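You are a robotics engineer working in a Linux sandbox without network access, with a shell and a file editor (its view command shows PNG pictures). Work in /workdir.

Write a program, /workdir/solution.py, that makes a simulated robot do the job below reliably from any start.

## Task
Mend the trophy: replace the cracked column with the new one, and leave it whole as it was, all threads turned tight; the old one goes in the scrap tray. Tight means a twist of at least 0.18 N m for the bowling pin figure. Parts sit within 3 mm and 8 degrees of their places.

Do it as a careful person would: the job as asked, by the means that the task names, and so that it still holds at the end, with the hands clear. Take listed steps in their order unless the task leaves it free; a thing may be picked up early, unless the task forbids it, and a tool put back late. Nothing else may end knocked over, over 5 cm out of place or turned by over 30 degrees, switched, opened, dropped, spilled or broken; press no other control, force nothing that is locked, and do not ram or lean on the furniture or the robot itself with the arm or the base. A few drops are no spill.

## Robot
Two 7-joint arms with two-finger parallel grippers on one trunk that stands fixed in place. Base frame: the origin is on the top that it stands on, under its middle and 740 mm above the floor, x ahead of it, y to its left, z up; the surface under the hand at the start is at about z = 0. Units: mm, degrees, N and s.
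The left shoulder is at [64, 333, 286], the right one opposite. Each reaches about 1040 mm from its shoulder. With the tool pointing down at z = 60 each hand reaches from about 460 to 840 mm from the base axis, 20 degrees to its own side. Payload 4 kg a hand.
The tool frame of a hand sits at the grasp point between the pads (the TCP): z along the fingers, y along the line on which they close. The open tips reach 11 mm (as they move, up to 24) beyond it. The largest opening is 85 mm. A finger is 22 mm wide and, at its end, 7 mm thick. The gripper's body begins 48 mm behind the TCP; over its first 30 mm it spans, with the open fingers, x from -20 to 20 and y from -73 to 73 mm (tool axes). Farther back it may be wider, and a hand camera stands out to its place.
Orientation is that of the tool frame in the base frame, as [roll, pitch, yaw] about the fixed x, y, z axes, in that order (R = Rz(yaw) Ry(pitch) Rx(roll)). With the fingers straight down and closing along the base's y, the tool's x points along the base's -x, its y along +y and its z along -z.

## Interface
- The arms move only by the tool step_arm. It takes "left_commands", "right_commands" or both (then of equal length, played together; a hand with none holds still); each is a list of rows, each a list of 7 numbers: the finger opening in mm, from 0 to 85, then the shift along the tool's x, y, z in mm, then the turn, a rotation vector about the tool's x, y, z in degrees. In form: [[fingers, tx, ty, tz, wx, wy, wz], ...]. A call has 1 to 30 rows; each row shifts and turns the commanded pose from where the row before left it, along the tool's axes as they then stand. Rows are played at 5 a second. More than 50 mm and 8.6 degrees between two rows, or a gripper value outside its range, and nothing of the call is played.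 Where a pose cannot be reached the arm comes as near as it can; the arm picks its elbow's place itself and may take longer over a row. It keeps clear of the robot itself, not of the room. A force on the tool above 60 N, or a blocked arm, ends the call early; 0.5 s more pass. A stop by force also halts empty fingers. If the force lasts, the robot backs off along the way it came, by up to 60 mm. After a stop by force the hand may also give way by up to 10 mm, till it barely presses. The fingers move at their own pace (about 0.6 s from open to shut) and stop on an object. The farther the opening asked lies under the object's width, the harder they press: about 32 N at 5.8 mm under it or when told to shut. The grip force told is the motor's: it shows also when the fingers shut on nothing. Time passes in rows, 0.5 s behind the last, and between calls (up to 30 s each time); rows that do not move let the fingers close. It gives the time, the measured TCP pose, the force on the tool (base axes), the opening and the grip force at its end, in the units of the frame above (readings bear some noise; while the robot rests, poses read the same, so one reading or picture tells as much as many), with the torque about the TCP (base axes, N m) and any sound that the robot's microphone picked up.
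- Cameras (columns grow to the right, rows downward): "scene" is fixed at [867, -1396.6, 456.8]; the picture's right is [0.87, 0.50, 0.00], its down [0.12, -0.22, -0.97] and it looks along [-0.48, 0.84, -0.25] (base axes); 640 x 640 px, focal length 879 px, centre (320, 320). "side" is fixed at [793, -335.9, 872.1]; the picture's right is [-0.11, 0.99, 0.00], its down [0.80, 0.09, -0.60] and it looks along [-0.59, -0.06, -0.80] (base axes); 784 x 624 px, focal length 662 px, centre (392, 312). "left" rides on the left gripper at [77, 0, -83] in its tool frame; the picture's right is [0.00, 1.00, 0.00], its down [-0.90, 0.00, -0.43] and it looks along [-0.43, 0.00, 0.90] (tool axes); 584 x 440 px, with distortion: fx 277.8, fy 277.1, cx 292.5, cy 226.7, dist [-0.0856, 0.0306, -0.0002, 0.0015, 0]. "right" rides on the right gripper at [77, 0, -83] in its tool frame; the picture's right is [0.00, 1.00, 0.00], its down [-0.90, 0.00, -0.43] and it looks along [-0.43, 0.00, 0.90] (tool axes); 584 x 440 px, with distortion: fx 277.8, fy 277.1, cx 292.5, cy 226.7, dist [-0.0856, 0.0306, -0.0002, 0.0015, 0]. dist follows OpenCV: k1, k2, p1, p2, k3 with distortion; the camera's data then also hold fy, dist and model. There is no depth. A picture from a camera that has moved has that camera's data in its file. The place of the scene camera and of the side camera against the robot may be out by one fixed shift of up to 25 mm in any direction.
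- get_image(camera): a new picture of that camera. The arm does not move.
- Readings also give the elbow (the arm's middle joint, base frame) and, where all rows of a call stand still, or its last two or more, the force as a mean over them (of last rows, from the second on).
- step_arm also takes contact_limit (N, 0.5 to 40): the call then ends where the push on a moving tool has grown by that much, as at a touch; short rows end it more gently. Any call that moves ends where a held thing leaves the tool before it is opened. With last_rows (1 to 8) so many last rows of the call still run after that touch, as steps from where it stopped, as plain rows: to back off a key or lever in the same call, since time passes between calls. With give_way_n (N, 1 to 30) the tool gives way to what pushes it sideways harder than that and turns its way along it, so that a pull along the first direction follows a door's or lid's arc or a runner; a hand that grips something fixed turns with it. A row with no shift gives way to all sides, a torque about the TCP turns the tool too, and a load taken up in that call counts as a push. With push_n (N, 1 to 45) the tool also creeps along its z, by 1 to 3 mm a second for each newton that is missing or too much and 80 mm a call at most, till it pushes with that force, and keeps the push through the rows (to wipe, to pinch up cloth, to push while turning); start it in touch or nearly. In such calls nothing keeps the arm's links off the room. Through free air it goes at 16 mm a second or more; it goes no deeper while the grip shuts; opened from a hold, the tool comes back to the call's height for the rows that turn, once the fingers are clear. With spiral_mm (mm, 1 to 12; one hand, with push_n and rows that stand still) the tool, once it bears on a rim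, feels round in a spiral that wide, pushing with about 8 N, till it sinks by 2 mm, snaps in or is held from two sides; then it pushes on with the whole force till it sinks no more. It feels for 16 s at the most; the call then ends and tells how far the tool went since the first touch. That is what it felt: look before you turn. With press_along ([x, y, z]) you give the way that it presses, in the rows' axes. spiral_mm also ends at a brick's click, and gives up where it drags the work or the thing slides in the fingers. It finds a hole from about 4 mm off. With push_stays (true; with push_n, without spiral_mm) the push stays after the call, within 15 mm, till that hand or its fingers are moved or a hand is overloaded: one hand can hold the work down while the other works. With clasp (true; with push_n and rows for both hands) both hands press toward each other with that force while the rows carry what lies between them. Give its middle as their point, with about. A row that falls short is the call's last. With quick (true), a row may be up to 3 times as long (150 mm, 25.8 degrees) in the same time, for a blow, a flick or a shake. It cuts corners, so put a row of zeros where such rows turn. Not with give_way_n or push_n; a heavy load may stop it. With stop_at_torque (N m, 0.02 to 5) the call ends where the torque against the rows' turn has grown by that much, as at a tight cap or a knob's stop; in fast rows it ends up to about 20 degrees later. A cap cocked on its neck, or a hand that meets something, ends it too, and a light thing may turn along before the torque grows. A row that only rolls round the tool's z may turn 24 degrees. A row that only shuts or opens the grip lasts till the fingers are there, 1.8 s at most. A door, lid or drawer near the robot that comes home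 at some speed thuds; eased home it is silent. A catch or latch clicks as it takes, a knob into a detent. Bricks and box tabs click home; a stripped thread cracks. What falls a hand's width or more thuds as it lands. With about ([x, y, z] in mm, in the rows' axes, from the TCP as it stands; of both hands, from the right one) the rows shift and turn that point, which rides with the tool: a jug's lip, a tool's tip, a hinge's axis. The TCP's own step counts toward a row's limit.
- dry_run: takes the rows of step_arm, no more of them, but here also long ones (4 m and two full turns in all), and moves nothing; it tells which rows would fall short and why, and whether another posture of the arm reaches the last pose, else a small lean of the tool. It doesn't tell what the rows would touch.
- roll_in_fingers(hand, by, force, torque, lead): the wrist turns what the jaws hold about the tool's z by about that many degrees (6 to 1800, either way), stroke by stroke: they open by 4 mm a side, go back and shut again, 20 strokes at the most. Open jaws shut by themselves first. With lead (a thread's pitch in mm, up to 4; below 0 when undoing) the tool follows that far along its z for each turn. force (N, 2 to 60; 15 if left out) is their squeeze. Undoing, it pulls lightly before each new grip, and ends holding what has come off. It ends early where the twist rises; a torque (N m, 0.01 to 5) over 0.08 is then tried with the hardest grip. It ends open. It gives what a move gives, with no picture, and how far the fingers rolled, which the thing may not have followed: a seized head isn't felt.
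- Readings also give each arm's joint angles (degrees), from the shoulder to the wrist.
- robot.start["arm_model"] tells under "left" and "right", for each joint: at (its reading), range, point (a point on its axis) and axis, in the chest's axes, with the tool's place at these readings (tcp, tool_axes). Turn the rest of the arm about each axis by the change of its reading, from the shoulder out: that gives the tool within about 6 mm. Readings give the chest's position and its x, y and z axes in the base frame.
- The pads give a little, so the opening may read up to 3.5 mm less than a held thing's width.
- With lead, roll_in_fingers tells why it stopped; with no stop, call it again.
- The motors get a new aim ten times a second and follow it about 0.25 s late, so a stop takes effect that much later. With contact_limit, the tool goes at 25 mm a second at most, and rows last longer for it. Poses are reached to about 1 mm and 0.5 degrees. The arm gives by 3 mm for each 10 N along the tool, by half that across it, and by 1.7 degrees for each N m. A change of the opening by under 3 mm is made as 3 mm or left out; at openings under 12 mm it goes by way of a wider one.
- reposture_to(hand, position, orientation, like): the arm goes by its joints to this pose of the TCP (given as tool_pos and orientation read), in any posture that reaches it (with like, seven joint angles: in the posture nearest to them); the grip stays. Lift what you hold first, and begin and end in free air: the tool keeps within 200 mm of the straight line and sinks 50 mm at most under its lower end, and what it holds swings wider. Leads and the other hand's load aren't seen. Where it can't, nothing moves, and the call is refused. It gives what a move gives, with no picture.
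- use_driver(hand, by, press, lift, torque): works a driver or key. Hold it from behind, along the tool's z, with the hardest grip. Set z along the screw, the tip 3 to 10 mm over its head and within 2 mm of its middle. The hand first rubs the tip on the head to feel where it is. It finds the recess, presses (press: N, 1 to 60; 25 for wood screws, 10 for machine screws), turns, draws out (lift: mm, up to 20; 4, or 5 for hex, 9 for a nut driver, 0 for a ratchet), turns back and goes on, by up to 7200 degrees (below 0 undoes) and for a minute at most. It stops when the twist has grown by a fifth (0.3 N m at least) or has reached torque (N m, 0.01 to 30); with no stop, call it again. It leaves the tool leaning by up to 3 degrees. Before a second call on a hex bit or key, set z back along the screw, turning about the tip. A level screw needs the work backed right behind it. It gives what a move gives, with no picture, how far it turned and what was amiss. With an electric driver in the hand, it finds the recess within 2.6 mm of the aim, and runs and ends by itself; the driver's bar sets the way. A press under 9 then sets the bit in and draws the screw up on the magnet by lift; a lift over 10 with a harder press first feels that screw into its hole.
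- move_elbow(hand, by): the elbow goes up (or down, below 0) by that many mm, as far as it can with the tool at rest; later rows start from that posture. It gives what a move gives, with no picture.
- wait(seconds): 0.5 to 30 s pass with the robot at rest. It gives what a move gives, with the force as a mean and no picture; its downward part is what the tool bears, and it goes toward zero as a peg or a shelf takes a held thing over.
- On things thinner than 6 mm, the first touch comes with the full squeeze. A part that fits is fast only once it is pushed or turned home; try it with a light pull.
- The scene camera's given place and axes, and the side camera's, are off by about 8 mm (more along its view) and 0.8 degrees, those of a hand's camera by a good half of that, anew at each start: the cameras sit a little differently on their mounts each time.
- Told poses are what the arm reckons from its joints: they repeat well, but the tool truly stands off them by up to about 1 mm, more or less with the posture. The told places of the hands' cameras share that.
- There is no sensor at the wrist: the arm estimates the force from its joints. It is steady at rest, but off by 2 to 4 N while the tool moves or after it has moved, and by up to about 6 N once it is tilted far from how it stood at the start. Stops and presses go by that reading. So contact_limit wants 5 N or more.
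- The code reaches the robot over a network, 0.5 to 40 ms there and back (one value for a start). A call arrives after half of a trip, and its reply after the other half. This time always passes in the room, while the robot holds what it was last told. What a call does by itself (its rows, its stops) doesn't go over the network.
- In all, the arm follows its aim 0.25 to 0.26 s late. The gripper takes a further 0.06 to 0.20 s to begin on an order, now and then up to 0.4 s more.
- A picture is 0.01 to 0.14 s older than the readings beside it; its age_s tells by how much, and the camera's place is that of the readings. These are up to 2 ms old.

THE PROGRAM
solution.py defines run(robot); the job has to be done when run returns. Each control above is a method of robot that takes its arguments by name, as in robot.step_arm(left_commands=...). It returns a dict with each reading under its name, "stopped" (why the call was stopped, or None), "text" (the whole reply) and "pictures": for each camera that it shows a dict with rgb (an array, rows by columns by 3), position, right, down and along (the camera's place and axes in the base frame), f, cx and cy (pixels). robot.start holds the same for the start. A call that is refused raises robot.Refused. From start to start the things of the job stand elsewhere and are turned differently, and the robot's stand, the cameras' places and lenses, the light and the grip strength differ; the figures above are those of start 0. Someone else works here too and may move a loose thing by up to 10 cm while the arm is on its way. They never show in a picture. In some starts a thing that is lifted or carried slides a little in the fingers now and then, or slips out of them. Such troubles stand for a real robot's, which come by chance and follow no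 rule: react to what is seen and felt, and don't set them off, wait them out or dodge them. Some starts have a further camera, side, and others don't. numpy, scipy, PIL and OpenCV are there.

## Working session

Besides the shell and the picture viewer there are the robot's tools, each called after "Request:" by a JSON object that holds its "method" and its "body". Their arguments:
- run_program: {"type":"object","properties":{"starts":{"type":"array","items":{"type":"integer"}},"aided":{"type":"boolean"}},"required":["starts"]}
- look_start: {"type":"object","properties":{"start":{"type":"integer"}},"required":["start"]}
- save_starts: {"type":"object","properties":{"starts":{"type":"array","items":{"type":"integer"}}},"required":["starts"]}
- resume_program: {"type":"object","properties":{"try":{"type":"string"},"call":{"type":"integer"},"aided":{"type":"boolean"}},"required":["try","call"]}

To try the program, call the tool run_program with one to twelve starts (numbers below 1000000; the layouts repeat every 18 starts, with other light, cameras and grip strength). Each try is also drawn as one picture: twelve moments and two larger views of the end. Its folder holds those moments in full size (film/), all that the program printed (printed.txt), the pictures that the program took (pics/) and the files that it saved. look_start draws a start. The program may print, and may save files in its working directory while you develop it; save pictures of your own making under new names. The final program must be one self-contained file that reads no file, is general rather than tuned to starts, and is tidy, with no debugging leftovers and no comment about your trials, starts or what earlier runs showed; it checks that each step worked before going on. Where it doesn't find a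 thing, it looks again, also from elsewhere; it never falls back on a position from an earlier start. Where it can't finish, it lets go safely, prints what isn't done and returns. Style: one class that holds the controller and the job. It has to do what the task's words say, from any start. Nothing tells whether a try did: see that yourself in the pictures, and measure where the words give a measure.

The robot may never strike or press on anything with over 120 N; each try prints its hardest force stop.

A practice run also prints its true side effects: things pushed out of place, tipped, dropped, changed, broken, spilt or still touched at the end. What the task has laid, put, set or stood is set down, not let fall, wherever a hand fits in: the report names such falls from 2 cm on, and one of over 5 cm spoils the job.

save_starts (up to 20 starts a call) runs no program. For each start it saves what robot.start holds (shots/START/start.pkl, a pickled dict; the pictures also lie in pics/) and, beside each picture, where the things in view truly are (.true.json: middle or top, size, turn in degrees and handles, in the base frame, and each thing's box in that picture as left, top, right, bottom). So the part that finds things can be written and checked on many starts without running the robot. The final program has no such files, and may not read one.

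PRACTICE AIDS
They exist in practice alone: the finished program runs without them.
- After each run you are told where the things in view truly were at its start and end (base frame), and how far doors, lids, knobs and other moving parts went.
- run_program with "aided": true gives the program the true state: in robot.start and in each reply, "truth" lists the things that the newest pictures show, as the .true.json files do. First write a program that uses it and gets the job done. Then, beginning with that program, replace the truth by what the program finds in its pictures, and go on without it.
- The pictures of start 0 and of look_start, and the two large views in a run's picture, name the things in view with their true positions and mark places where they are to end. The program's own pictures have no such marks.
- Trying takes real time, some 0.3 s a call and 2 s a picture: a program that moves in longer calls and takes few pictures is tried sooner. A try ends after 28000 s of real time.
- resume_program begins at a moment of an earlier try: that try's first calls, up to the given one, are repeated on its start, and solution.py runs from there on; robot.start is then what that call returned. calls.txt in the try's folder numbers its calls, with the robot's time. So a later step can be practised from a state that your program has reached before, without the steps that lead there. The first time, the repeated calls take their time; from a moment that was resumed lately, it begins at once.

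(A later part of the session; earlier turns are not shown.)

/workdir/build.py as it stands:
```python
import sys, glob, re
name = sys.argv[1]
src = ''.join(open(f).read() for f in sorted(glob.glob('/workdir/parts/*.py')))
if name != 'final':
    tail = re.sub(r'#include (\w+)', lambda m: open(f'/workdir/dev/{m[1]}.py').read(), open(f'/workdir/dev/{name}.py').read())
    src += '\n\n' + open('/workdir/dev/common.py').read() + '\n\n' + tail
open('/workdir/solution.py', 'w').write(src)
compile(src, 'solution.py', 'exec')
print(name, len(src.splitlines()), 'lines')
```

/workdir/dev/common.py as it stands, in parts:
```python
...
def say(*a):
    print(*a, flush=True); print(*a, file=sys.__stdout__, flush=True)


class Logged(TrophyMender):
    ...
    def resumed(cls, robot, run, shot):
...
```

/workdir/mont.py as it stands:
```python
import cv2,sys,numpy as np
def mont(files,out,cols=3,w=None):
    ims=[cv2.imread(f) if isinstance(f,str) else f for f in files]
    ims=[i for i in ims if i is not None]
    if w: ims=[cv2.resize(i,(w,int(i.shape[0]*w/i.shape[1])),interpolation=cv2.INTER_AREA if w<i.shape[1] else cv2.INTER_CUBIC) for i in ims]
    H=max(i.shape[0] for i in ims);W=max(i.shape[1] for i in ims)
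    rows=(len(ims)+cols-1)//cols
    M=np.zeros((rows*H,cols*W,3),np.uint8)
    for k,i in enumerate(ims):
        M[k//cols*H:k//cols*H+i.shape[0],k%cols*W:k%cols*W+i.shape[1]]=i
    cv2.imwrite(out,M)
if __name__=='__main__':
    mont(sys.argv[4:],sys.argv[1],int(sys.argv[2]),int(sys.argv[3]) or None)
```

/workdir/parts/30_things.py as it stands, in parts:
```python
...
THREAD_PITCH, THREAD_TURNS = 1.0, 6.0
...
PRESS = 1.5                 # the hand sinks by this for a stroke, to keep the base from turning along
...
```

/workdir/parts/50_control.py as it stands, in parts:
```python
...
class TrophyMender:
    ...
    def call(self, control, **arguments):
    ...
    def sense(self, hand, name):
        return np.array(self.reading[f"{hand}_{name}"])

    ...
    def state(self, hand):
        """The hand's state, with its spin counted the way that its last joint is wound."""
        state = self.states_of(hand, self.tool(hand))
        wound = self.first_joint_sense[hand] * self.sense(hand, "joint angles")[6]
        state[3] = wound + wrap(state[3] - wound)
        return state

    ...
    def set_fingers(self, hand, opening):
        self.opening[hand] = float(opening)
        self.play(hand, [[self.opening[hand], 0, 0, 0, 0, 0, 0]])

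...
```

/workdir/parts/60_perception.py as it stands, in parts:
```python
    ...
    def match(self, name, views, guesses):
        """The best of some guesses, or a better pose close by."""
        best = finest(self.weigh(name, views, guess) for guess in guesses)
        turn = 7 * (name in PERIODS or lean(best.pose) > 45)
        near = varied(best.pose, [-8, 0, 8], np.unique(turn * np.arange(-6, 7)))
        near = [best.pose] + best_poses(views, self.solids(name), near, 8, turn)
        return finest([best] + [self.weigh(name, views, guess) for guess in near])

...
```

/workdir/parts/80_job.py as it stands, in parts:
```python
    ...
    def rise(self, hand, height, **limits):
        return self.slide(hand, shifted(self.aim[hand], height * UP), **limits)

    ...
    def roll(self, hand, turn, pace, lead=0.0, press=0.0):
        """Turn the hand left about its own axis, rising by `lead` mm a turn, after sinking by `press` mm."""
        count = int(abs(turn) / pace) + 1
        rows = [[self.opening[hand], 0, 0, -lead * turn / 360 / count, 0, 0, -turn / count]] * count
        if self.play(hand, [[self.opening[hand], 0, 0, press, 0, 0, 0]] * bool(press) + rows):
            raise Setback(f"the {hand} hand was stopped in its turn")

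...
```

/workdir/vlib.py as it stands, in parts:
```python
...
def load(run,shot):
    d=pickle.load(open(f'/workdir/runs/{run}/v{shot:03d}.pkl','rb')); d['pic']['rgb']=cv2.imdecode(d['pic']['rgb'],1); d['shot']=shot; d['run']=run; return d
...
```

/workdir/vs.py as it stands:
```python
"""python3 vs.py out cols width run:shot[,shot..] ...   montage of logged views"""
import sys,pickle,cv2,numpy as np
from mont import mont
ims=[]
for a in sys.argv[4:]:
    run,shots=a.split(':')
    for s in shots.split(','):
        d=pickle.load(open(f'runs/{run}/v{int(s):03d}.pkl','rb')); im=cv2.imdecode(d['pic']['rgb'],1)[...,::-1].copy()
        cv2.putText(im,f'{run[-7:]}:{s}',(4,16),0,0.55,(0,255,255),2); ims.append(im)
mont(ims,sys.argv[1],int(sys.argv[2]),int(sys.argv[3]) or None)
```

```bash
cd /workdir; for d in runs/020*; do echo "== ${d: -2}"; grep -h "^DROP\|^  true\|left the tool" $d/log.txt | sed 's/.*left the tool.*/NATURAL/' | cut -c1-105 | paste -s -d' ' | sed 's/DROP/\nDROP/g; s/NATURAL/\nNATURAL/g' | sed 's/  */ /g; s/ yaw -\?0.0//' | grep -v '^$' | cut -c1-170; done
```

```text
== 59
DROP riser from [ 234. -301. 190.] true riser [264.0, -436.0, 18.0] 121 found aside err [-0.2 3. 2. ] tilt 90.0/121 
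DROP tier from [ 99. -60. 196.] true tier [87.0, -88.0, 8.0] 0 found aside err [ 0.6 -0.8 -0. ] yaw 0.5 tilt 0.0/0 
NATURAL true tier [89.0, -91.0, 8.0] 0 found aside err [ 0.7 -0.2 0. ] yaw 1.0 tilt 0.0/0
== 60
== 61
DROP riser from [240. 223. 201.] true riser [352.0, 202.0, 14.0] 180 found aside err [-0.3 0.5 0. ] tilt 180.0/180 
DROP tier from [300. 320. 66.] true tier [295.0, 309.0, 8.0] 0 found aside err [-0.6 -0.3 0. ] yaw 0.2 tilt 0.0/0
== 62
DROP riser from [340. -39. 1.] true riser [342.0, -40.0, 14.0] 0 found aside err [-0.2 -0.4 -0. ] tilt 0.0/0 
DROP tier from [188. 169. 201.] true tier [189.0, 167.0, 125.0] 0 found rod err [-2.1 0.9 -0. ] yaw -1.0 tilt 0.0/0
== 63
DROP riser from [261. 100. 65.] true riser [160.0, 35.0, 14.0] 0 found aside err [ 0.1 -0.1 -0. ] tilt 0.0/0 
DROP tier from [260. 100. 4.] true tier [260.0, 100.0, 8.0] 0 found aside err [-0.3 -0.5 -0. ] yaw 0.1 tilt 0.0/0
== 64
DROP riser from [ 177. -167. 201.] true riser [-211.0, -326.0, -726.0] 180 found aside err [560.3 64.9 746. ] tilt 90.0/180 true riser [-211.0, -326.0, -726.0] 180 found 
DROP tier from [ 75. -162. 200.] true tier [60.0, -161.0, 8.0] 0 found aside err [-0.6 -0.7 -0. ] yaw -0.7 tilt 0.0/0 
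NATURAL true tier [62.0, -163.0, 8.0] 0 found aside err [-0.4 0. 0. ] yaw -0.1 tilt 0.0/0
== 65
DROP riser from [ 342. -188. 201.] true riser [310.0, -206.0, 14.0] 0 found aside err [ 1. 1. -0.] tilt 0.0/0 
DROP tier from [ 391. -183. 152.] true tier [356.0, -190.0, 8.0] 0 found aside err [0.7 1.1 0. ] yaw 0.2 tilt 0.0/0 true riser [307.0, -245.0, 14.0] 0 found aside err [-0
== 66
DROP riser from [ 242. -435. 201.] true riser [336.0, -563.0, 14.0] 0 found aside err [-0.4 -0.9 0. ] tilt 0.0/0 
DROP tier from [ 227. -372. 202.] true tier [228.0, -371.0, 125.0] 0 found rod err [-1.2 -0.9 -0. ] yaw 0.6 tilt 0.0/0 
DROP tier from [ 221. -504. 122.] true tier [203.0, -540.0, 8.0] 0 found aside err [-0.8 -0.8 -0. ] yaw 0.5 tilt 0.0/0
== 67
DROP riser from [240. 340. 3.] true riser [236.0, 343.0, 14.0] 0 found aside err [-4.8 -1.7 0. ] tilt 0.0/0 
DROP tier from [259. 43. 201.] true tier [144.0, 5.0, 8.0] 0 found tray err [ 1.7 -1.4 4. ] yaw 0.2 tilt 0.0/0
== 68
DROP riser from [ 300. -280. 66.] true riser [294.0, -275.0, 14.0] 0 found aside err [ 0.4 -0.3 0. ] tilt 0.0/0 
DROP tier from [ 226. -235. 125.] true tier [276.0, -277.0, 8.0] 0 found aside err [141.1 294.2 -0. ] yaw 34.4 tilt 0.0/0
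== 69
DROP riser from [ 287. -234. 201.] true riser [277.0, -27.0, 18.0] 121 found aside err [ 0.5 -5.9 -4. ] tilt 180.0/121 true base [288.0, -286.0, 86.0] 0 found aside err [
== 70
DROP tier from [233. 272. 201.] true tier [300.0, 305.0, 8.0] 0 found aside err [-0.7 -0.4 0. ] yaw 0.4 tilt 0.0/0 
DROP riser from [205. 206. 168.] true riser [206.0, 207.0, 147.0] 0 found rod err [-1. -0.3 -0. ] tilt 0.0/0 
NATURAL 
DROP riser from [ 82. 143. 156.] true riser [78.0, 148.0, 14.0] 180 found aside err [-0.1 -0.9 0. ] tilt 180.0/180
```

```bash
cd /workdir && cat > tr.py <<'E'
"""python3 tr.py run thing : when the thing's true pose changed"""
import sys,glob,pickle,numpy as np
last=None
for f in sorted(glob.glob(f'runs/{sys.argv[1]}/v*.pkl')):
    d=pickle.load(open(f,'rb')); t=[x for x in d['truth'] or [] if x['name']==sys.argv[2]]
    if not t: continue
    t=t[0]; p=np.r_[(t.get('centre') or t['top'])[:2],t['yaw']]
    if last is None or abs(p-last[0]).max()>1.5: print(f[-8:-4],'call',d['call'],p,d['where'][-4:-1],'| prev seen',last and last[1])
    last=(p,f[-8:-4],d['call'])
E
python3 tr.py 020_start66 'trophy base'; python3 tr.py 020_start67 'scrap tray'; for s in 59 60 64; do python3 tr.py 020_start$s 'trophy base'; done
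```

```text
v001 call 7 [ 226. -362.   57.] ['advance', 'survey', 'look_round'] | prev seen None
v017 call 61 [ 228. -369.   90.] ['check_place', 'look', 'look'] | prev seen v016
v001 call 7 [159. -44. -59.] ['advance', 'survey', 'look_round'] | prev seen None
v042 call 181 [ 97. -92. -37.] ['move', 'put', 'travel'] | prev seen v041
v001 call 7 [ 185. -232.   -2.] ['advance', 'survey', 'look_round'] | prev seen None
v020 call 80 [ 186. -230.    0.] ['check_place', 'look', 'look'] | prev seen v019
v001 call 9 [194. -59. 175.] ['advance', 'survey', 'look_round'] | prev seen None
v001 call 7 [ 235. -156.  -87.] ['advance', 'survey', 'look_round'] | prev seen None
v017 call 65 [ 234. -158.  -86.] ['check_place', 'look', 'look'] | prev seen v016
v018 call 71 [ 233. -159.  -84.] ['check_place', 'look', 'look'] | prev seen v017
```

```bash
cd /workdir && grep -n "#4[4-9] \|#5[0-9] \|#6[0-9] \|#7[0-5] " runs/020_start66/log.txt | grep step_a | cut -c1-150; echo; grep -n -A14 "v041" runs/020_start67/log.txt | cut -c1-190
```

```text
40:  #44 step_a r n30  t79/179 [ 224.7 -362.   301.9] st [-121.3    0.1] F [ 1.5 -0.3 -3.2] Mz 0.02 gap 45.2 0.1 elb 100 
41:  #45 step_a r n1  t80/180 [ 225.1 -362.7  303.7] st [-124.8    0.1] F [ 0.5  1.6 -4.6] Mz 0.05 gap 45.2 0.0 elb 103 
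46:  #48 step_a r n4 contact_limit=8 t86/187 [ 225.5 -362.4  212.9] st [-125.3    0.1] F [ 2.1 -1.7 -1.1] Mz 0.26 gap 45.2 0.1 elb 57 
50:  #50 step_a r n1  t87/190 [ 225.6 -362.4  212.8] st [-124.8    0.1] F [-0.3 -2.7 -2.6] Mz 0.28 gap 45.2 0.0 elb 57 
54:  #52 step_a r n1  t90/197 [ 225.3 -362.2  212.7] st [-124.8    0.1] F [-2.6 -0.3 -1.5] Mz 0.29 gap 26.0 32.6 elb 57 
55:  #53 step_a r n8  t92/203 [ 225.3 -362.9  212.3] st [-100.9    0.1] F [ 0.3 -0.9  1.6] Mz -0.19 gap 26.0 32.6 elb 46 
56:  #54 step_a r n1  t93/205 [ 225.4 -363.1  211. ] st [-100.3    0.1] F [ 1.2 -1.2 -1.3] Mz 0.14 gap 45.2 0.0 elb 45 
57:  #55 step_a r n3  t94/207 [ 225.4 -363.2  210.7] st [-125.4    0.1] F [ 1.8 -0.1 -1.6] Mz 0.0 gap 45.2 0.1 elb 56 
61:  #57 step_a r n1  t96/213 [ 225.2 -363.   210.7] st [-125.3    0.1] F [0.8 0.1 2. ] Mz 0.12 gap 26.0 32.5 elb 55 
62:  #58 step_a r n22  t101/227 [ 225.  -362.8  208.9] st [124.2  -0.1] F [ 0.7  1.5 -2.1] Mz -0.15 gap 25.7 32.5 elb 38 
63:  #59 step_a r n1  t102/229 [ 225.3 -363.1  209.7] st [124.9  -0.1] F [ 0.4  1.4 -0.5] Mz 0.03 gap 45.2 0.0 elb 38 
64:  #60 step_a r n21  t107/233 [ 225.1 -362.9  209.8] st [-125.2    0. ] F [ 1.1 -0.3 -2.7] Mz 0.07 gap 45.2 0.0 elb 51 
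69:  #62 step_a r n4 contact_limit=10 t112/240 [ 225.1 -362.7  289.8] st [-125.3    0. ] F [-1.1 -1.5 -2.8] Mz -0.02 gap 45.2 0.1 elb 80 
70:  #63 step_a r n1  t113/241 [ 225.1 -362.6  289.5] st [-125.3    0. ] F [-1.1 -1.5 -2.8] Mz -0.02 gap 45.2 0.0 elb 80 
71:  #65 step_a r n2  t114/243 [ 227.4 -370.   302.3] st [-124.8   -0.1] F [ 3.4 -1.4 -1.9] Mz 0.01 gap 45.2 0.1 elb 75 
75:  #67 step_a r n4 contact_limit=8 t119/250 [ 226.9 -370.2  212.4] st [-124.7    0. ] F [ 2.  0. -1.] Mz 0.1 gap 45.2 0.2 elb 49 
79:  #69 step_a r n1  t120/255 [ 227.1 -370.2  212.6] st [-125.2   -0. ] F [ 1.9  0.8 -1.7] Mz 0.14 gap 45.2 0.0 elb 49 
83:  #71 step_a r n1  t122/258 [ 228.3 -369.9  212.5] st [-124.9    0. ] F [-0.2  2.4 -2.8] Mz 0.11 gap 45.2 0.0 elb 49 
84:  #72 step_a r n1  t123/262 [ 228.1 -369.5  212.4] st [-125.    0.] F [-0.8  2.1 -0.8] Mz 0.1 gap 26.0 33.3 elb 49 
85:  #73 step_a r n8  t125/268 [ 227.9 -369.6  212.3] st [-101.5   -0.1] F [-2.2 -0.8 -0.5] Mz -0.04 gap 26.0 32.8 elb 39 
86:  #74 step_a r n1  t126/271 [ 227.6 -369.5  211.2] st [-100.9   -0.1] F [-0.1 -0.3 -2.9] Mz 0.13 gap 45.2 0.0 elb 38 
87:  #75 step_a r n3  t127/273 [ 227.7 -370.4  211.1] st [-125.1   -0.1] F [ 1.  -0.2 -1.9] Mz 0.11 gap 45.2 0.1 elb 47 

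202:  #174 get_im r n0  v041
203-   SEE base 1.06 err [-1.  -0.8  0. ] yaw 1.0 tilt 0.0/0
204-   tier err [-1.  -0.8 -0. ] yaw 1.0 tilt 0.0/0
205-  #175 step_a r n1  t321/735 [205.4 180.4 139.9] st [10.  -0.1] F [-0.3  1.4  0.3] Mz 0.16 gap 55.9 34.4 elb 49 
206-  #176 step_a r n5 contact_limit=10 t322/739 [205.4 180.3 147.8] st [10.  0.] F [ 0.1  0.9 -2.1] Mz 0.14 gap 55.9 34.4 elb 49 
207-  #177 step_a r n4 contact_limit=12 t326/746 [205.6 180.7 224. ] st [10.  0.] F [-1.6  2.3 -1.5] Mz 0.07 gap 55.9 34.3 elb 47 
208-  #179 step_a r n6  t328/749 [259.3  43.3 224.2] st [15.9 -0.5] F [-0.2  0.9  0.1] Mz 0.15 gap 61.6 0.0 elb 44 {'heard': 'thud'}
209-  #180 step_a r n5  t330/752 [259.2  43.7 224.1] st [16.  -0.6] F [-0.1  0.8 -0.1] Mz 0.16 gap 61.6 0.0 elb 44 
210-DROP tier from [259.  43. 201.]
211-  #181 get_im s n0  v042
212-  #182 step_a r n1  t331/754 [259.2  43.7 224.1] st [16.  -0.6] F [-0.2  0.8 -0.1] Mz 0.17 gap 74.8 0.1 elb 44 
213-Trying again: the tier has slipped out of the right hand.
214-  #183 step_a r n3 contact_limit=10 t334/756 [259.6  43.3 283.9] st [16.1 -0.5] F [-1.4  2.5  0.8] Mz 0.07 gap 74.8 0.0 elb 37 
215-  #185 step_a r n13  t337/759 [260.1  43.7 329.4] st [110.    0.2] F [-0.7 -0.9 -2.1] Mz 0.05 gap 74.8 0.1 elb 7 
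216-  #186 get_im r n0  v043
```

```bash
cd /workdir && cat > drift.py <<'E'
"""base drift per run, with the Mz / Fz at the ends of the long strokes"""
import sys,glob,pickle,numpy as np,re
for run in sorted(sum((glob.glob(f'runs/{p}*') for p in sys.argv[1:]),[])):
    P=[]
    for f in sorted(glob.glob(run+'/v*.pkl')):
        d=pickle.load(open(f,'rb')); t=[x for x in d['truth'] or [] if x['name']=='trophy base' and 'centre' in x]
        if t: P.append((d['call'],*t[0]['centre'][:2],t[0]['yaw']))
    if not P: continue
    P=np.array(P); D=np.diff(P,axis=0); D[:,3]=(D[:,3]+180)%360-180
    L=open(run+'/log.txt').read()
    g=np.median([float(m[1]) for m in re.finditer(r'gap 2[56]\.\d (\S+)',L)] or [0])
    print(run[-11:],'grip',g,'total',(P[-1]-P[0])[1:].round(),'jumps',[(int(P[i+1,0]),*D[i,1:].astype(int).tolist()) for i in range(len(D)) if abs(D[i,1:]).max()>=2])
E
python3 drift.py 016 018 019 020
```

```text
016_start30 grip 31.8 total [0. 0. 0.] jumps []
016_start31 grip 33.7 total [1. 0. 0.] jumps []
016_start32 grip 34.9 total [ 2. -1. -3.] jumps [(292, 1, 0, -2)]
016_start33 grip 33.9 total [0. 0. 0.] jumps []
016_start34 grip 25.8 total [-2.  1. -2.] jumps []
016_start35 grip 29.8 total [0. 0. 0.] jumps []
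016_start36 grip 26.8 total [ 2.  0. -1.] jumps []
016_start37 grip 27.8 total [0. 0. 0.] jumps []
016_start38 grip 35.8 total [ 0.  0. -1.] jumps []
016_start39 grip 25.8 total [ 2. -1.  2.] jumps []
016_start41 grip 27.8 total [0. 0. 0.] jumps []
016_start42 grip 31.9 total [0. 0. 0.] jumps []
018_start43 grip 43.9 total [ 0. -1.  0.] jumps []
018_start44 grip 44.7 total [-1. -4.  0.] jumps []
018_start45 grip 38.8 total [-1. -2. -1.] jumps []
018_start46 grip 40.8 total [ 0. -3.  2.] jumps [(69, -1, -2, 2)]
018_start47 grip 30.8 total [ 0.  0. -1.] jumps []
018_start48 grip 37.8 total [0. 0. 1.] jumps [(271, 0, 0, 2)]
019_start49 grip 29.8 total [ 1. -2.  2.] jumps []
019_start50 grip 31.8 total [0. 1. 0.] jumps []
019_start51 grip 27.8 total [0. 0. 0.] jumps []
019_start52 grip 41.8 total [ 1. -1.  1.] jumps []
019_start53 grip 30.8 total [0. 0. 0.] jumps []
019_start54 grip 37.8 total [0. 0. 0.] jumps []
019_start55 grip 28.8 total [ 7.  7. 45.] jumps [(158, 7, 6, 44)]
019_start56 grip 26.85 total [0. 1. 0.] jumps []
019_start57 grip 34.7 total [ 2.  1. -1.] jumps []
019_start58 grip 32.7 total [ 1. -1.  0.] jumps []
020_start59 grip 40.8 total [3. 5. 5.] jumps [(80, 1, 2, 2)]
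020_start60 grip 32.7 total [ 4. -2.  3.] jumps []
020_start61 grip 27.75 total [ 1. -1.  0.] jumps []
020_start62 grip 31.8 total [ 2. -1.  1.] jumps []
020_start63 grip 39.7 total [ 0. -1.  1.] jumps []
020_start64 grip 32.7 total [-3. -5.  4.] jumps [(65, -1, -2, 1), (71, -1, -1, 2)]
020_start65 grip 33.8 total [-1. -1.  1.] jumps []
020_start66 grip 32.8 total [ 2. -9. 34.] jumps [(61, 2, -7, 33)]
020_start67 grip 34.8 total [ 2. -2.  2.] jumps []
020_start68 grip 31.6 total [1. 0. 1.] jumps []
020_start69 grip 28.95 total [1. 0. 0.] jumps []
020_start70 grip 38.7 total [2. 0. 2.] jumps []
```

```bash
cd /workdir && cat > strokes.py <<'E'
"""per stroke: turn asked, figure turned, base turned, Mz held-open, Fz held-open, dz"""
import sys,glob,pickle,numpy as np,re
wrap=lambda a:(a+180)%360-180
def table(run):
    V=[]
    for f in sorted(glob.glob(run+'/v*.pkl')):
        d=pickle.load(open(f,'rb')); t={x['name']:x for x in d['truth'] or []}
        if 'trophy base' in t and 'bowling pin figure' in t: V.append((d['call'],t['bowling pin figure']['yaw'],t['trophy base']['yaw'],*t['trophy base']['centre'][:2]))
    C=[]
    for l in open(run+'/log.txt'):
        m=re.match(r'  #(\d+) step_a . n(\d+) .*?t\d+/\d+ \[(.*?)\] st \[(.*?)\] F \[(.*?)\] Mz (\S+) gap (\S+) (\S+)',l)
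        if m: C.append((int(m[1]),int(m[2]),np.array(m[3].split(),float),float(m[4].split()[0]),np.array(m[5].split(),float),float(m[6]),float(m[7])))
    out=[]
    for a,b,c in zip(C,C[1:],C[2:]):
        if 24<a[6]<28 and 24<b[6]<28 and a[1]==1 and abs(b[3]-a[3])>8 and abs(b[2]-a[2]).max()<6:
            v0=[v for v in V if v[0]<b[0]][-1]; v1=([v for v in V if v[0]>b[0]] or [v0])[0]; turn=b[3]-a[3]
            out.append(dict(call=b[0],turn=turn,lag=wrap(turn-(v1[1]-v0[1])),base=wrap(v1[2]-v0[2]),Mz=b[5]-c[5],Fz=b[4][2]-c[4][2],z0=a[2][2],dz=b[2][2]-a[2][2],off=(a[2][:2]-v0[3:]),opened=c[6]>40))
    return out
if __name__=='__main__':
  for run in sorted(sum((glob.glob(f'runs/{p}*') for p in sys.argv[2:]),[])):
    print(run[-11:],' | '.join(f"{s['turn']:.0f} lag{s['lag']:.0f} b{s['base']:.0f} M{s['Mz']:.2f} F{s['Fz']:.0f} z{s['z0']:.0f}{s['dz']:+.1f}" for s in table(run)[:int(sys.argv[1])]))
E
python3 strokes.py 3 018 019 020; python3 strokes.py 12 020_start66 020_start64 020_start59
```

```text
018_start43 24 lag1 b0 M-0.05 F6 z213+0.1 | 250 lag0 b0 M-0.03 F6 z211+0.7 | 250 lag-0 b0 M-0.03 F7 z211+0.8
018_start44 24 lag1 b0 M-0.06 F3 z213-0.1 | 250 lag-0 b0 M0.00 F6 z211+0.8 | 250 lag0 b0 M0.02 F9 z212+0.9
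018_start45 24 lag-0 b0 M-0.06 F7 z213+0.0 | 250 lag-0 b0 M-0.02 F6 z211+0.7 | 250 lag-0 b0 M0.03 F6 z212+0.5
018_start46 24 lag1 b0 M-0.11 F3 z212+0.1 | 250 lag0 b2 M-0.08 F4 z212+0.5 | 250 lag-0 b0 M0.02 F4 z213+0.9
018_start47 24 lag0 b0 M-0.07 F4 z212+0.1 | 250 lag0 b0 M-0.02 F4 z212+0.7 | 250 lag-1 b0 M-0.05 F2 z212+0.7
018_start48 24 lag1 b0 M-0.05 F6 z212+0.0 | 250 lag-0 b0 M-0.05 F5 z211+0.4 | 250 lag-1 b0 M-0.11 F2 z211+0.8
019_start49 24 lag-0 b0 M-0.04 F4 z212+0.0 | 250 lag-0 b0 M-0.03 F9 z212+0.5 | 251 lag1 b1 M0.02 F8 z212+0.4
019_start50 24 lag0 b0 M-0.06 F5 z212+0.0 | 250 lag-0 b0 M-0.05 F5 z211+0.7 | 250 lag-0 b0 M-0.06 F5 z212+0.5
019_start51 24 lag-0 b0 M-0.04 F6 z213+0.0 | 250 lag0 b0 M-0.03 F5 z211+0.9 | 250 lag0 b0 M-0.03 F6 z212+0.8
019_start52 24 lag-1 b0 M-0.05 F6 z212+0.1 | 250 lag-0 b1 M-0.01 F7 z212+0.8 | 250 lag-0 b0 M-0.01 F6 z212+0.7
019_start53 24 lag1 b0 M-0.05 F3 z212-0.3 | 250 lag0 b0 M-0.03 F7 z211+0.5 | 250 lag1 b0 M-0.03 F10 z213+0.5
019_start54 24 lag0 b0 M-0.05 F7 z213+0.1 | 250 lag1 b0 M-0.03 F6 z212+0.7 | 250 lag-0 b0 M0.01 F9 z212+0.9
019_start55 24 lag-0 b0 M-0.09 F6 z213+0.1 | 250 lag0 b0 M0.00 F6 z211+0.6 | 250 lag0 b0 M-0.02 F6 z212+0.8
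019_start56 24 lag3 b0 M-0.08 F6 z212-0.1 | 250 lag-0 b0 M-0.01 F5 z211+0.7 | 250 lag0 b0 M-0.01 F5 z212+0.8
019_start57 24 lag-0 b0 M0.06 F7 z212+0.0 | 250 lag-0 b0 M-0.10 F6 z212+0.6 | 250 lag0 b0 M0.01 F6 z212+0.5
019_start58 24 lag-0 b0 M-0.08 F6 z213+0.0 | 250 lag1 b0 M-0.12 F6 z211+0.5 | 250 lag-0 b0 M-0.06 F9 z212+0.6
020_start59 24 lag-0 b0 M-0.01 F6 z212+0.0 | 250 lag0 b0 M-0.10 F6 z212+0.4 | 250 lag-0 b0 M0.00 F9 z212+0.8
020_start60 24 lag1 b1 M0.02 F-1 z212+0.0 | 250 lag1 b0 M-0.01 F4 z212+0.7 | 250 lag0 b0 M-0.02 F4 z212+0.5
020_start61 24 lag2 b0 M-0.03 F4 z212+0.0 | 250 lag-0 b0 M-0.03 F7 z211+0.5 | 250 lag-1 b0 M-0.02 F6 z212+0.5
020_start62 24 lag-0 b0 M-0.07 F6 z212+0.0 | 250 lag1 b0 M0.01 F8 z211+0.5 | 250 lag-0 b0 M0.01 F6 z212+0.7
020_start63 24 lag-0 b0 M-0.05 F4 z212-0.1 | 250 lag-0 b0 M0.00 F6 z211+0.7 | 250 lag-0 b0 M-0.07 F6 z212+1.2
020_start64 24 lag1 b0 M-0.05 F3 z213+0.1 | 250 lag-0 b1 M0.01 F4 z212+0.8 | 250 lag-0 b2 M-0.03 F4 z212+0.7
020_start65 24 lag2 b0 M-0.08 F2 z211-0.1 | 250 lag0 b0 M-0.05 F5 z212+0.6 | 250 lag-0 b0 M-0.01 F5 z212+0.7
020_start66 24 lag13 b0 M-0.33 F3 z213-0.4 | 250 lag-148 b33 M-0.18 F-2 z211-1.8 | 24 lag6 b1 M-0.17 F2 z212-0.1
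020_start67 24 lag-0 b0 M-0.07 F6 z212+0.1 | 250 lag-0 b0 M-0.03 F8 z211+0.7 | 250 lag0 b1 M-0.02 F7 z212+0.8
020_start68 24 lag0 b0 M-0.07 F3 z212+0.1 | 250 lag1 b0 M-0.04 F5 z212+0.9 | 250 lag-0 b0 M-0.02 F8 z212+0.7
020_start69 24 lag-0 b0 M-0.05 F6 z212+0.1 | 250 lag-0 b0 M-0.02 F6 z212+0.7 | 250 lag1 b0 M-0.03 F6 z212+0.6
020_start70 24 lag1 b1 M-0.05 F6 z213-0.1 | 250 lag-0 b0 M-0.04 F6 z212+0.6 | 250 lag0 b0 M-0.04 F6 z212+0.6
020_start59 24 lag-0 b0 M-0.01 F6 z212+0.0 | 250 lag0 b0 M-0.10 F6 z212+0.4 | 250 lag-0 b0 M0.00 F9 z212+0.8 | 250 lag1 b0 M-0.05 F6 z212+0.8 | 250 lag0 b2 M-0.05 F8 z213+0.6 | 250 lag-0 b0 M0.00 F6 z213+0.6 | 250 lag-0 b1 M-0.01 F6 z214+0.6 | 250 lag1 b0 M-0.03 F5 z216+0.1 | 250 lag0 b1 M-0.07 F4 z216+0.8 | 250 lag74 b1 M0.02 F8 z216+0.4
020_start64 24 lag1 b0 M-0.05 F3 z213+0.1 | 250 lag-0 b1 M0.01 F4 z212+0.8 | 250 lag-0 b2 M-0.03 F4 z212+0.7 | 250 lag1 b1 M-0.22 F2 z212+0.5 | 250 lag-0 b0 M-0.02 F3 z213+0.4 | 250 lag1 b0 M-0.03 F5 z214+0.7 | 250 lag-0 b0 M0.01 F5 z215+0.6 | 250 lag0 b0 M-0.04 F4 z215+0.8 | 250 lag-0 b0 M-0.05 F4 z216+0.5 | 250 lag115 b0 M0.01 F4 z216+0.4
020_start66 24 lag13 b0 M-0.33 F3 z213-0.4 | 250 lag-148 b33 M-0.18 F-2 z211-1.8 | 24 lag6 b1 M-0.17 F2 z212-0.1 | 250 lag-0 b0 M-0.03 F7 z212+0.8 | 250 lag-0 b0 M0.00 F8 z212+0.9 | 249 lag-1 b0 M-0.05 F6 z213+0.8 | 249 lag-1 b0 M-0.07 F6 z214+0.6 | 250 lag1 b0 M-0.08 F4 z214+0.8 | 250 lag-1 b0 M-0.04 F5 z215+0.8 | 249 lag0 b0 M-0.14 F7 z216+1.0 | 250 lag-0 b0 M-0.04 F10 z216+0.9 | 250 lag171 b0 M0.07 F3 z218+0.8
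```

```bash
cd /workdir && cat > dev/exp21.py <<'E'
def run(robot):
    m = Logged.resumed(robot, '020_start66', 15)
    hand = 'right'; m.opening[hand] = 0.0
    def show(tag):
        m.call('get_image', camera='scene')
        f, b = m.raw['figure'], m.raw['base']
        say(tag, 'spin', m.state(hand)[3].round(), 'z', m.sense(hand, 'tool_pos')[2], 'F', m.sense(hand, 'wrist_force'), 'M', np.round(m.sense(hand, 'moment') * 100), 'fig', f['yaw'], 'riser', m.raw['riser']['yaw'], 'base', b['yaw'])
    show('grip')
    for k in range(3):
        for j in range(4):
            m.roll(hand, 6, 4, THREAD_PITCH, PRESS if j == 0 else 0); show(f' turn{k}')
        m.set_fingers(hand, 45); show('open')
        m.roll(hand, -24, 12); m.rise(hand, PRESS); m.set_fingers(hand, 0); show('grip')
E
python3 build.py exp21; grep -n "v015\|v016" runs/020_start66/log.txt; sed -n 50,54p runs/020_start66/calls.txt | cut -c1-120
```

```text
exp21 1489 lines
51:  #51 get_im r n0  v015
58:  #56 get_im r n0  v016
50 87.1 s step_arm
51 87.2 s get_image
52 89.6 s step_arm
53 91.7 s step_arm
54 92.8 s step_arm
```

Request:
{"method": "resume_program", "body": {"try": "020_start66", "call": 52, "aided": true}}

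```text
start 66: the program ran to its end; ended at 116 s after 44 calls; force stops 0; side effects: bt pin is still touched; picture: runs/021_start66/film.png
truly, at the start (base frame, mm): trophy base middle [226.0, -362.0, 86.0], turned 57.0 degrees; column ring middle [226.0, -362.0, 38.0], turned 57.0 degrees; column middle [128.0, -246.0, 38.0], turned -18.0 degrees; marble tier middle [226.0, -362.0, 125.0], turned 57.0 degrees; trophy riser middle [226.0, -362.0, 147.0], turned 57.0 degrees; bowling pin figure middle [226.0, -362.0, 207.0], turned 57.0 degrees; cracked column middle [226.0, -362.0, 79.0], turned 57.0 degrees; scrap tray top [180.0, 40.0, 4.0], turned 90.0 degrees; scrap tray middle [180.0, 40.0, 18.0], turned 90.0 degrees
truly, at the end (base frame, mm): trophy base middle [226.0, -362.0, 86.0], turned 57.0 degrees; column ring middle [226.0, -362.0, 38.0], turned 57.0 degrees; column middle [128.0, -246.0, 38.0], turned -18.0 degrees; marble tier middle [225.0, -361.0, 125.0], turned 56.0 degrees; trophy riser middle [225.0, -361.0, 147.0], turned 55.0 degrees; bowling pin figure middle [226.0, -362.0, 207.0], turned 128.0 degrees; cracked column middle [226.0, -362.0, 79.0], turned 57.0 degrees; scrap tray top [180.0, 40.0, 4.0], turned 90.0 degrees; trophy leaflet middle [-120.0, -321.0, 133.0], turned 95.0 degrees
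grip spin -125.0 z 212.7 F [-2.6 -0.3 -1.4] M [27. -9. 30.] fig 57.0 riser 57.0 base 57.0
 turn0 spin -119.0 z 212.8 F [-1.6  2.   5.1] M [19. 24.  8.] fig 62.0 riser 57.0 base 57.0
 turn0 spin -113.0 z 212.7 F [-1.4  4.3  6.1] M [-18.  30.  11.] fig 68.0 riser 57.0 base 57.0
 turn0 spin -107.0 z 212.7 F [-1.6  1.   3.6] M [11. -3.  6.] fig 74.0 riser 57.0 base 57.0
 turn0 spin -101.0 z 212.8 F [-1.   1.6  3.5] M [ 3. 11. -2.] fig 81.0 riser 57.0 base 57.0
open spin -101.0 z 212.7 F [ 0.8 -0.3 -1.3] M [8. 3. 2.] fig 81.0 riser 57.0 base 57.0
grip spin -125.0 z 212.7 F [-2.   1.5 -1.2] M [-15. -24.   3.] fig 81.0 riser 57.0 base 57.0
 turn1 spin -119.0 z 212.7 F [-0.2 -0.8  0.5] M [22. 16. -6.] fig 86.0 riser 55.0 base 57.0
 turn1 spin -113.0 z 212.7 F [-1.4  1.4  2.4] M [-1. 12. 15.] fig 92.0 riser 55.0 base 57.0
 turn1 spin -107.0 z 212.7 F [0.5 2.  0.6] M [-15.  22.  -3.] fig 98.0 riser 55.0 base 57.0
 turn1 spin -101.0 z 212.7 F [1.4 0.6 1.8] M [ 3. 30. -9.] fig 104.0 riser 55.0 base 57.0
open spin -101.0 z 211.2 F [ 1.2  0.4 -0.9] M [-8. 15. -3.] fig 104.0 riser 55.0 base 57.0
grip spin -125.0 z 212.9 F [-3.   1.6 -1.4] M [ -5. -29.   3.] fig 104.0 riser 55.0 base 57.0
 turn2 spin -119.0 z 212.9 F [-1.2  0.3  2.5] M [6. 7. 4.] fig 110.0 riser 55.0 base 57.0
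 turn2 spin -113.0 z 212.9 F [-0.1  0.7  4.3] M [ 17.  25. -15.] fig 116.0 riser 55.0 base 57.0
 turn2 spin -106.0 z 212.9 F [-0.6  1.8  3.7] M [-3. 18. -2.] fig 122.0 riser 55.0 base 57.0
 turn2 spin -101.0 z 212.9 F [-1.3  1.8  3.1] M [-8.  4. 15.] fig 128.0 riser 55.0 base 57.0
open spin -101.0 z 212.9 F [ 0.2  0.4 -2.4] M [-10.  -2.  17.] fig 128.0 riser 55.0 base 57.0
grip spin -125.0 z 212.5 F [-1.8 -0.2 -3.3] M [ 25. -15.   6.] fig 128.0 riser 55.0 base 57.0
```

```bash
cd /workdir
grep -n "SEE\|true\|Trying\|PLAN\|DROP\|get_im" runs/020_start68/log.txt | tail -32 | grep -v "tier err" | cut -c1-110 | awk '/get_im/{printf "%s ", $NF; next} {print}' | tail -9; echo; grep -n "SEE\|true\|Trying\|PLAN\|DROP\|get_im" runs/020_start69/log.txt | sed -n '/DROP/,$p' | cut -c1-110 | awk '/get_im/{printf "%s ", $NF; next} {print}' | head -12; echo;  grep -n "SEE\|true\|Trying\|PLAN\|DROP\|get_im" runs/020_start64/log.txt | sed -n '/DROP riser/,$p' | cut -c1-110 | awk '/get_im/{printf "%s ", $NF; next} {print}' | grep "riser"; for s in 59 64 70; do grep -B4 "left the tool" runs/020_start$s/log.txt | grep step_a | cut -c1-150; echo; done
```

```text
v049 222:   SEE base 1.05 err [1.  0.4 0. ] yaw -0.2 tilt 0.0/0
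v050 v051 231:   SEE tray 1.10 err [1.4 0.2 0. ] yaw 0.7 tilt 0.0/0
v052 238:   SEE cracked column 0.97 err [-0.2  0.  -0.5] yaw 0.0 tilt 0.0/0
239:PLAN new column rod right -30 rod [ 267.  -461.6   42. ]
v053 243:   SEE new column 1.08 err [ 0.8  0.3 -0.5] yaw -0.0 tilt 0.0/0
v054 247:   SEE new column 1.17 err [ 0.4  0.  -0.5] yaw -0.0 tilt 0.0/0
v055 v056 255:   SEE base 1.45 err [1.1 1.1 0. ] yaw 0.5 tilt 0.0/0
v057 267:   SEE base 1.09 err [1.3 0.9 0. ] yaw 0.4 tilt 0.0/0
v058 
155:DROP riser from [ 287. -234.  201.]
v029 158:Trying again: the riser has slipped out of the right hand.
v030 v031 v032 167:   SEE riser 1.35 err [ 0.5 -5.9 -4. ] yaw 0.0 tilt 180.0/121
168:  true riser [277.0, -27.0, 18.0] 121 found aside err [ 0.5 -5.9 -4. ] yaw 0.0 tilt 180.0/121
169:PLAN tier aside left 0 spot [ 180. -140.    0.]
172:Trying again: the base is not where it was.
v033 v034 v035 179:   SEE base 1.01 err [-0.1 -1.4  0. ] yaw -0.0 tilt 0.0/0
180:  true base [288.0, -286.0, 86.0] 0 found aside err [-0.1 -1.4  0. ] yaw -0.0 tilt 0.0/0
181:PLAN tier aside left 0 spot [ 200. -140.    0.]
182:Trying again: the base is not where it was.
v036 v037 v038 189:   SEE base 1.02 err [-0.3 -1.8  0. ] yaw 0.5 tilt 0.0/0
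190:  true base [288.0, -286.0, 86.0] 0 found aside err [-0.3 -1.8  0. ] yaw 0.5 tilt 0.0/0

158:DROP riser from [ 177. -167.  201.]
v029 161:Trying again: the riser has slipped out of the left hand.
v030 v031 v032 v033 v034 v035 v036 v037 v038 182:   SEE riser 0.69 err [560.3  64.9 746. ] yaw -0.0 tilt 90.0/180
183:  true riser [-211.0, -326.0, -726.0] 180 found aside err [560.3  64.9 746. ] yaw -0.0 tilt 90.0/180
192:Trying again: the riser is not where it was.
v040 v041 v042 v043 v044 v045 207:   SEE riser 0.66 err [727.6 274.2 746. ] yaw -0.0 tilt 90.0/180
208:  true riser [-211.0, -326.0, -726.0] 180 found aside err [727.6 274.2 746. ] yaw -0.0 tilt 90.0/180
  #274 step_a l n1  t490/944 [ 90.6 -90.8  25.5] st [ 48.  -20.1] F [-1.1 -0.5  0.4] Mz 0.1 gap 56.2 40.8 elb 35 
  #275 step_a l n5 contact_limit=10 t491/946 [ 90.5 -91.3  33.9] st [ 48.  -20.1] F [-0.6  0.6 -3.5] Mz 0.01 gap 56.2 40.5 elb 36 
  #276 step_a l n3 contact_limit=12 t493/947 [ 90.6 -91.2  73.6] st [ 48.  -20.1] F [ 0.7 -0.4 -2.5] Mz 0.11 gap 26.5 2.8 elb 34 {'stopped': 'stopped 

  #316 step_a l n1  t527/1007 [  59.1 -161.3   23.9] st [69.3 -0.2] F [-1.  -0.1  0.9] Mz -0.12 gap 55.9 32.4 elb 14 
  #317 step_a l n6 contact_limit=10 t529/1008 [  59.  -162.1   32.2] st [69.4 -0.3] F [-1.5 -0.1 -1.4] Mz -0.17 gap 55.9 32.6 elb 14 
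  #318 step_a l n3 contact_limit=12 t531/1010 [  58.6 -161.6   73.4] st [69.3 -0.1] F [-1.7  0.2 -0.5] Mz -0.11 gap 0.0 14.7 elb 15 {'stopped': 'stopp

  #319 step_a r n1  t532/1004 [ 40.3 180.6  26.6] st [58.5  0.1] F [-0.9 -1.1  6.8] Mz 0.01 gap 40.0 38.5 elb 33 
  #320 step_a r n5 contact_limit=10 t533/1006 [ 40.2 180.2  33.6] st [58.5  0.2] F [ 1.3 -2.5 -1.7] Mz -0.05 gap 40.0 38.6 elb 34 
  #321 step_a r n3 contact_limit=12 t536/1008 [ 40.8 180.8  91.2] st [58.5  0.2] F [-0.3 -0.8 -1. ] Mz -0.21 gap 40.0 38.9 elb 36 
  #323 step_a r n9  t537/1009 [ 84.5 140.4 181.7] st [45.7  7.6] F [-1.1 -0.8  3.1] Mz 0.03 gap 0.0 31.6 elb 28 {'stopped': 'stopped in row 5 (right h
```

```bash
cd /workdir && grep -n "SEE\|true\|Trying\|PLAN\|DROP\|get_im" runs/020_start68/log.txt | sed -n '/DROP tier/,$p' | cut -c1-110 | awk '/get_im/{printf "%s ", $NF; next} {print}' | head -5; grep -h "LOAD" runs/020*/log.txt | python3 -c "
import sys,re,numpy as np
n=0
for l in sys.stdin:
    m=re.match(r'\s+LOAD ([a-z ]+) \[(.*?)\]',l); v=np.array(m[2].split(),float); n+=1
    if abs(v[:3]).max()>2: print(l.strip()[:140])
print(n)"; python3 vs.py /tmp/a.png 3 480 020_start68:39,40,41,42,43,44
```

```text
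182:DROP tier from [ 226. -235.  125.]
v035 185:Trying again: the tier has slipped out of the right hand.
v036 v037 v038 v039 v040 v041 v042 v043 v044 v045 v046 v047 212:   SEE tier 0.73 err [141.1 294.2  -0. ] yaw 34.4 tilt 0.0/0
213:  true tier [276.0, -277.0, 8.0] 0 found aside err [141.1 294.2  -0. ] yaw 34.4 tilt 0.0/0
214:PLAN cracked column tray right -30 tray [ 468.5 -568.9    4. ]
LOAD tier [ 0.1  0.2 -5.2 -0.   0.3  0.2] err [-1.  -0.6 -1.3] yaw 0.3 tilt 0.2/0
LOAD new column [-1.7  0.1 -6.1  0.8  3.1 -0. ] err [-1.8  0.8 -1.8] yaw 0.0 tilt 3.4/4
LOAD tier [-1.1 -0.7 -4.9 -0.4 -0.5 -0.2] err [-0.5  0.2 -1. ] yaw -0.3 tilt 0.9/1
LOAD tier [ 1.3 -0.5 -3.3 -0.1  2.   0.1] err [-1.1  0.1 -0.6] yaw 0.4 tilt 2.0/2
LOAD tier [-1.2 -0.4 -6.4 -0.1 -0.5  0.1] err [-0.8 -0.3 -0.7] yaw 0.1 tilt 0.4/0
LOAD tier [-0.5 -4.1 -4.2 -0.2  0.2 -0.1] err [-0.8 -0.   0.4] yaw 0.9 tilt 0.2/0
LOAD riser [ 2.1 -6.   5.3  0.2 -0.1 -0. ] err [-0.4  0.7  0.2] yaw 0.0 tilt 0.5/0
64
```

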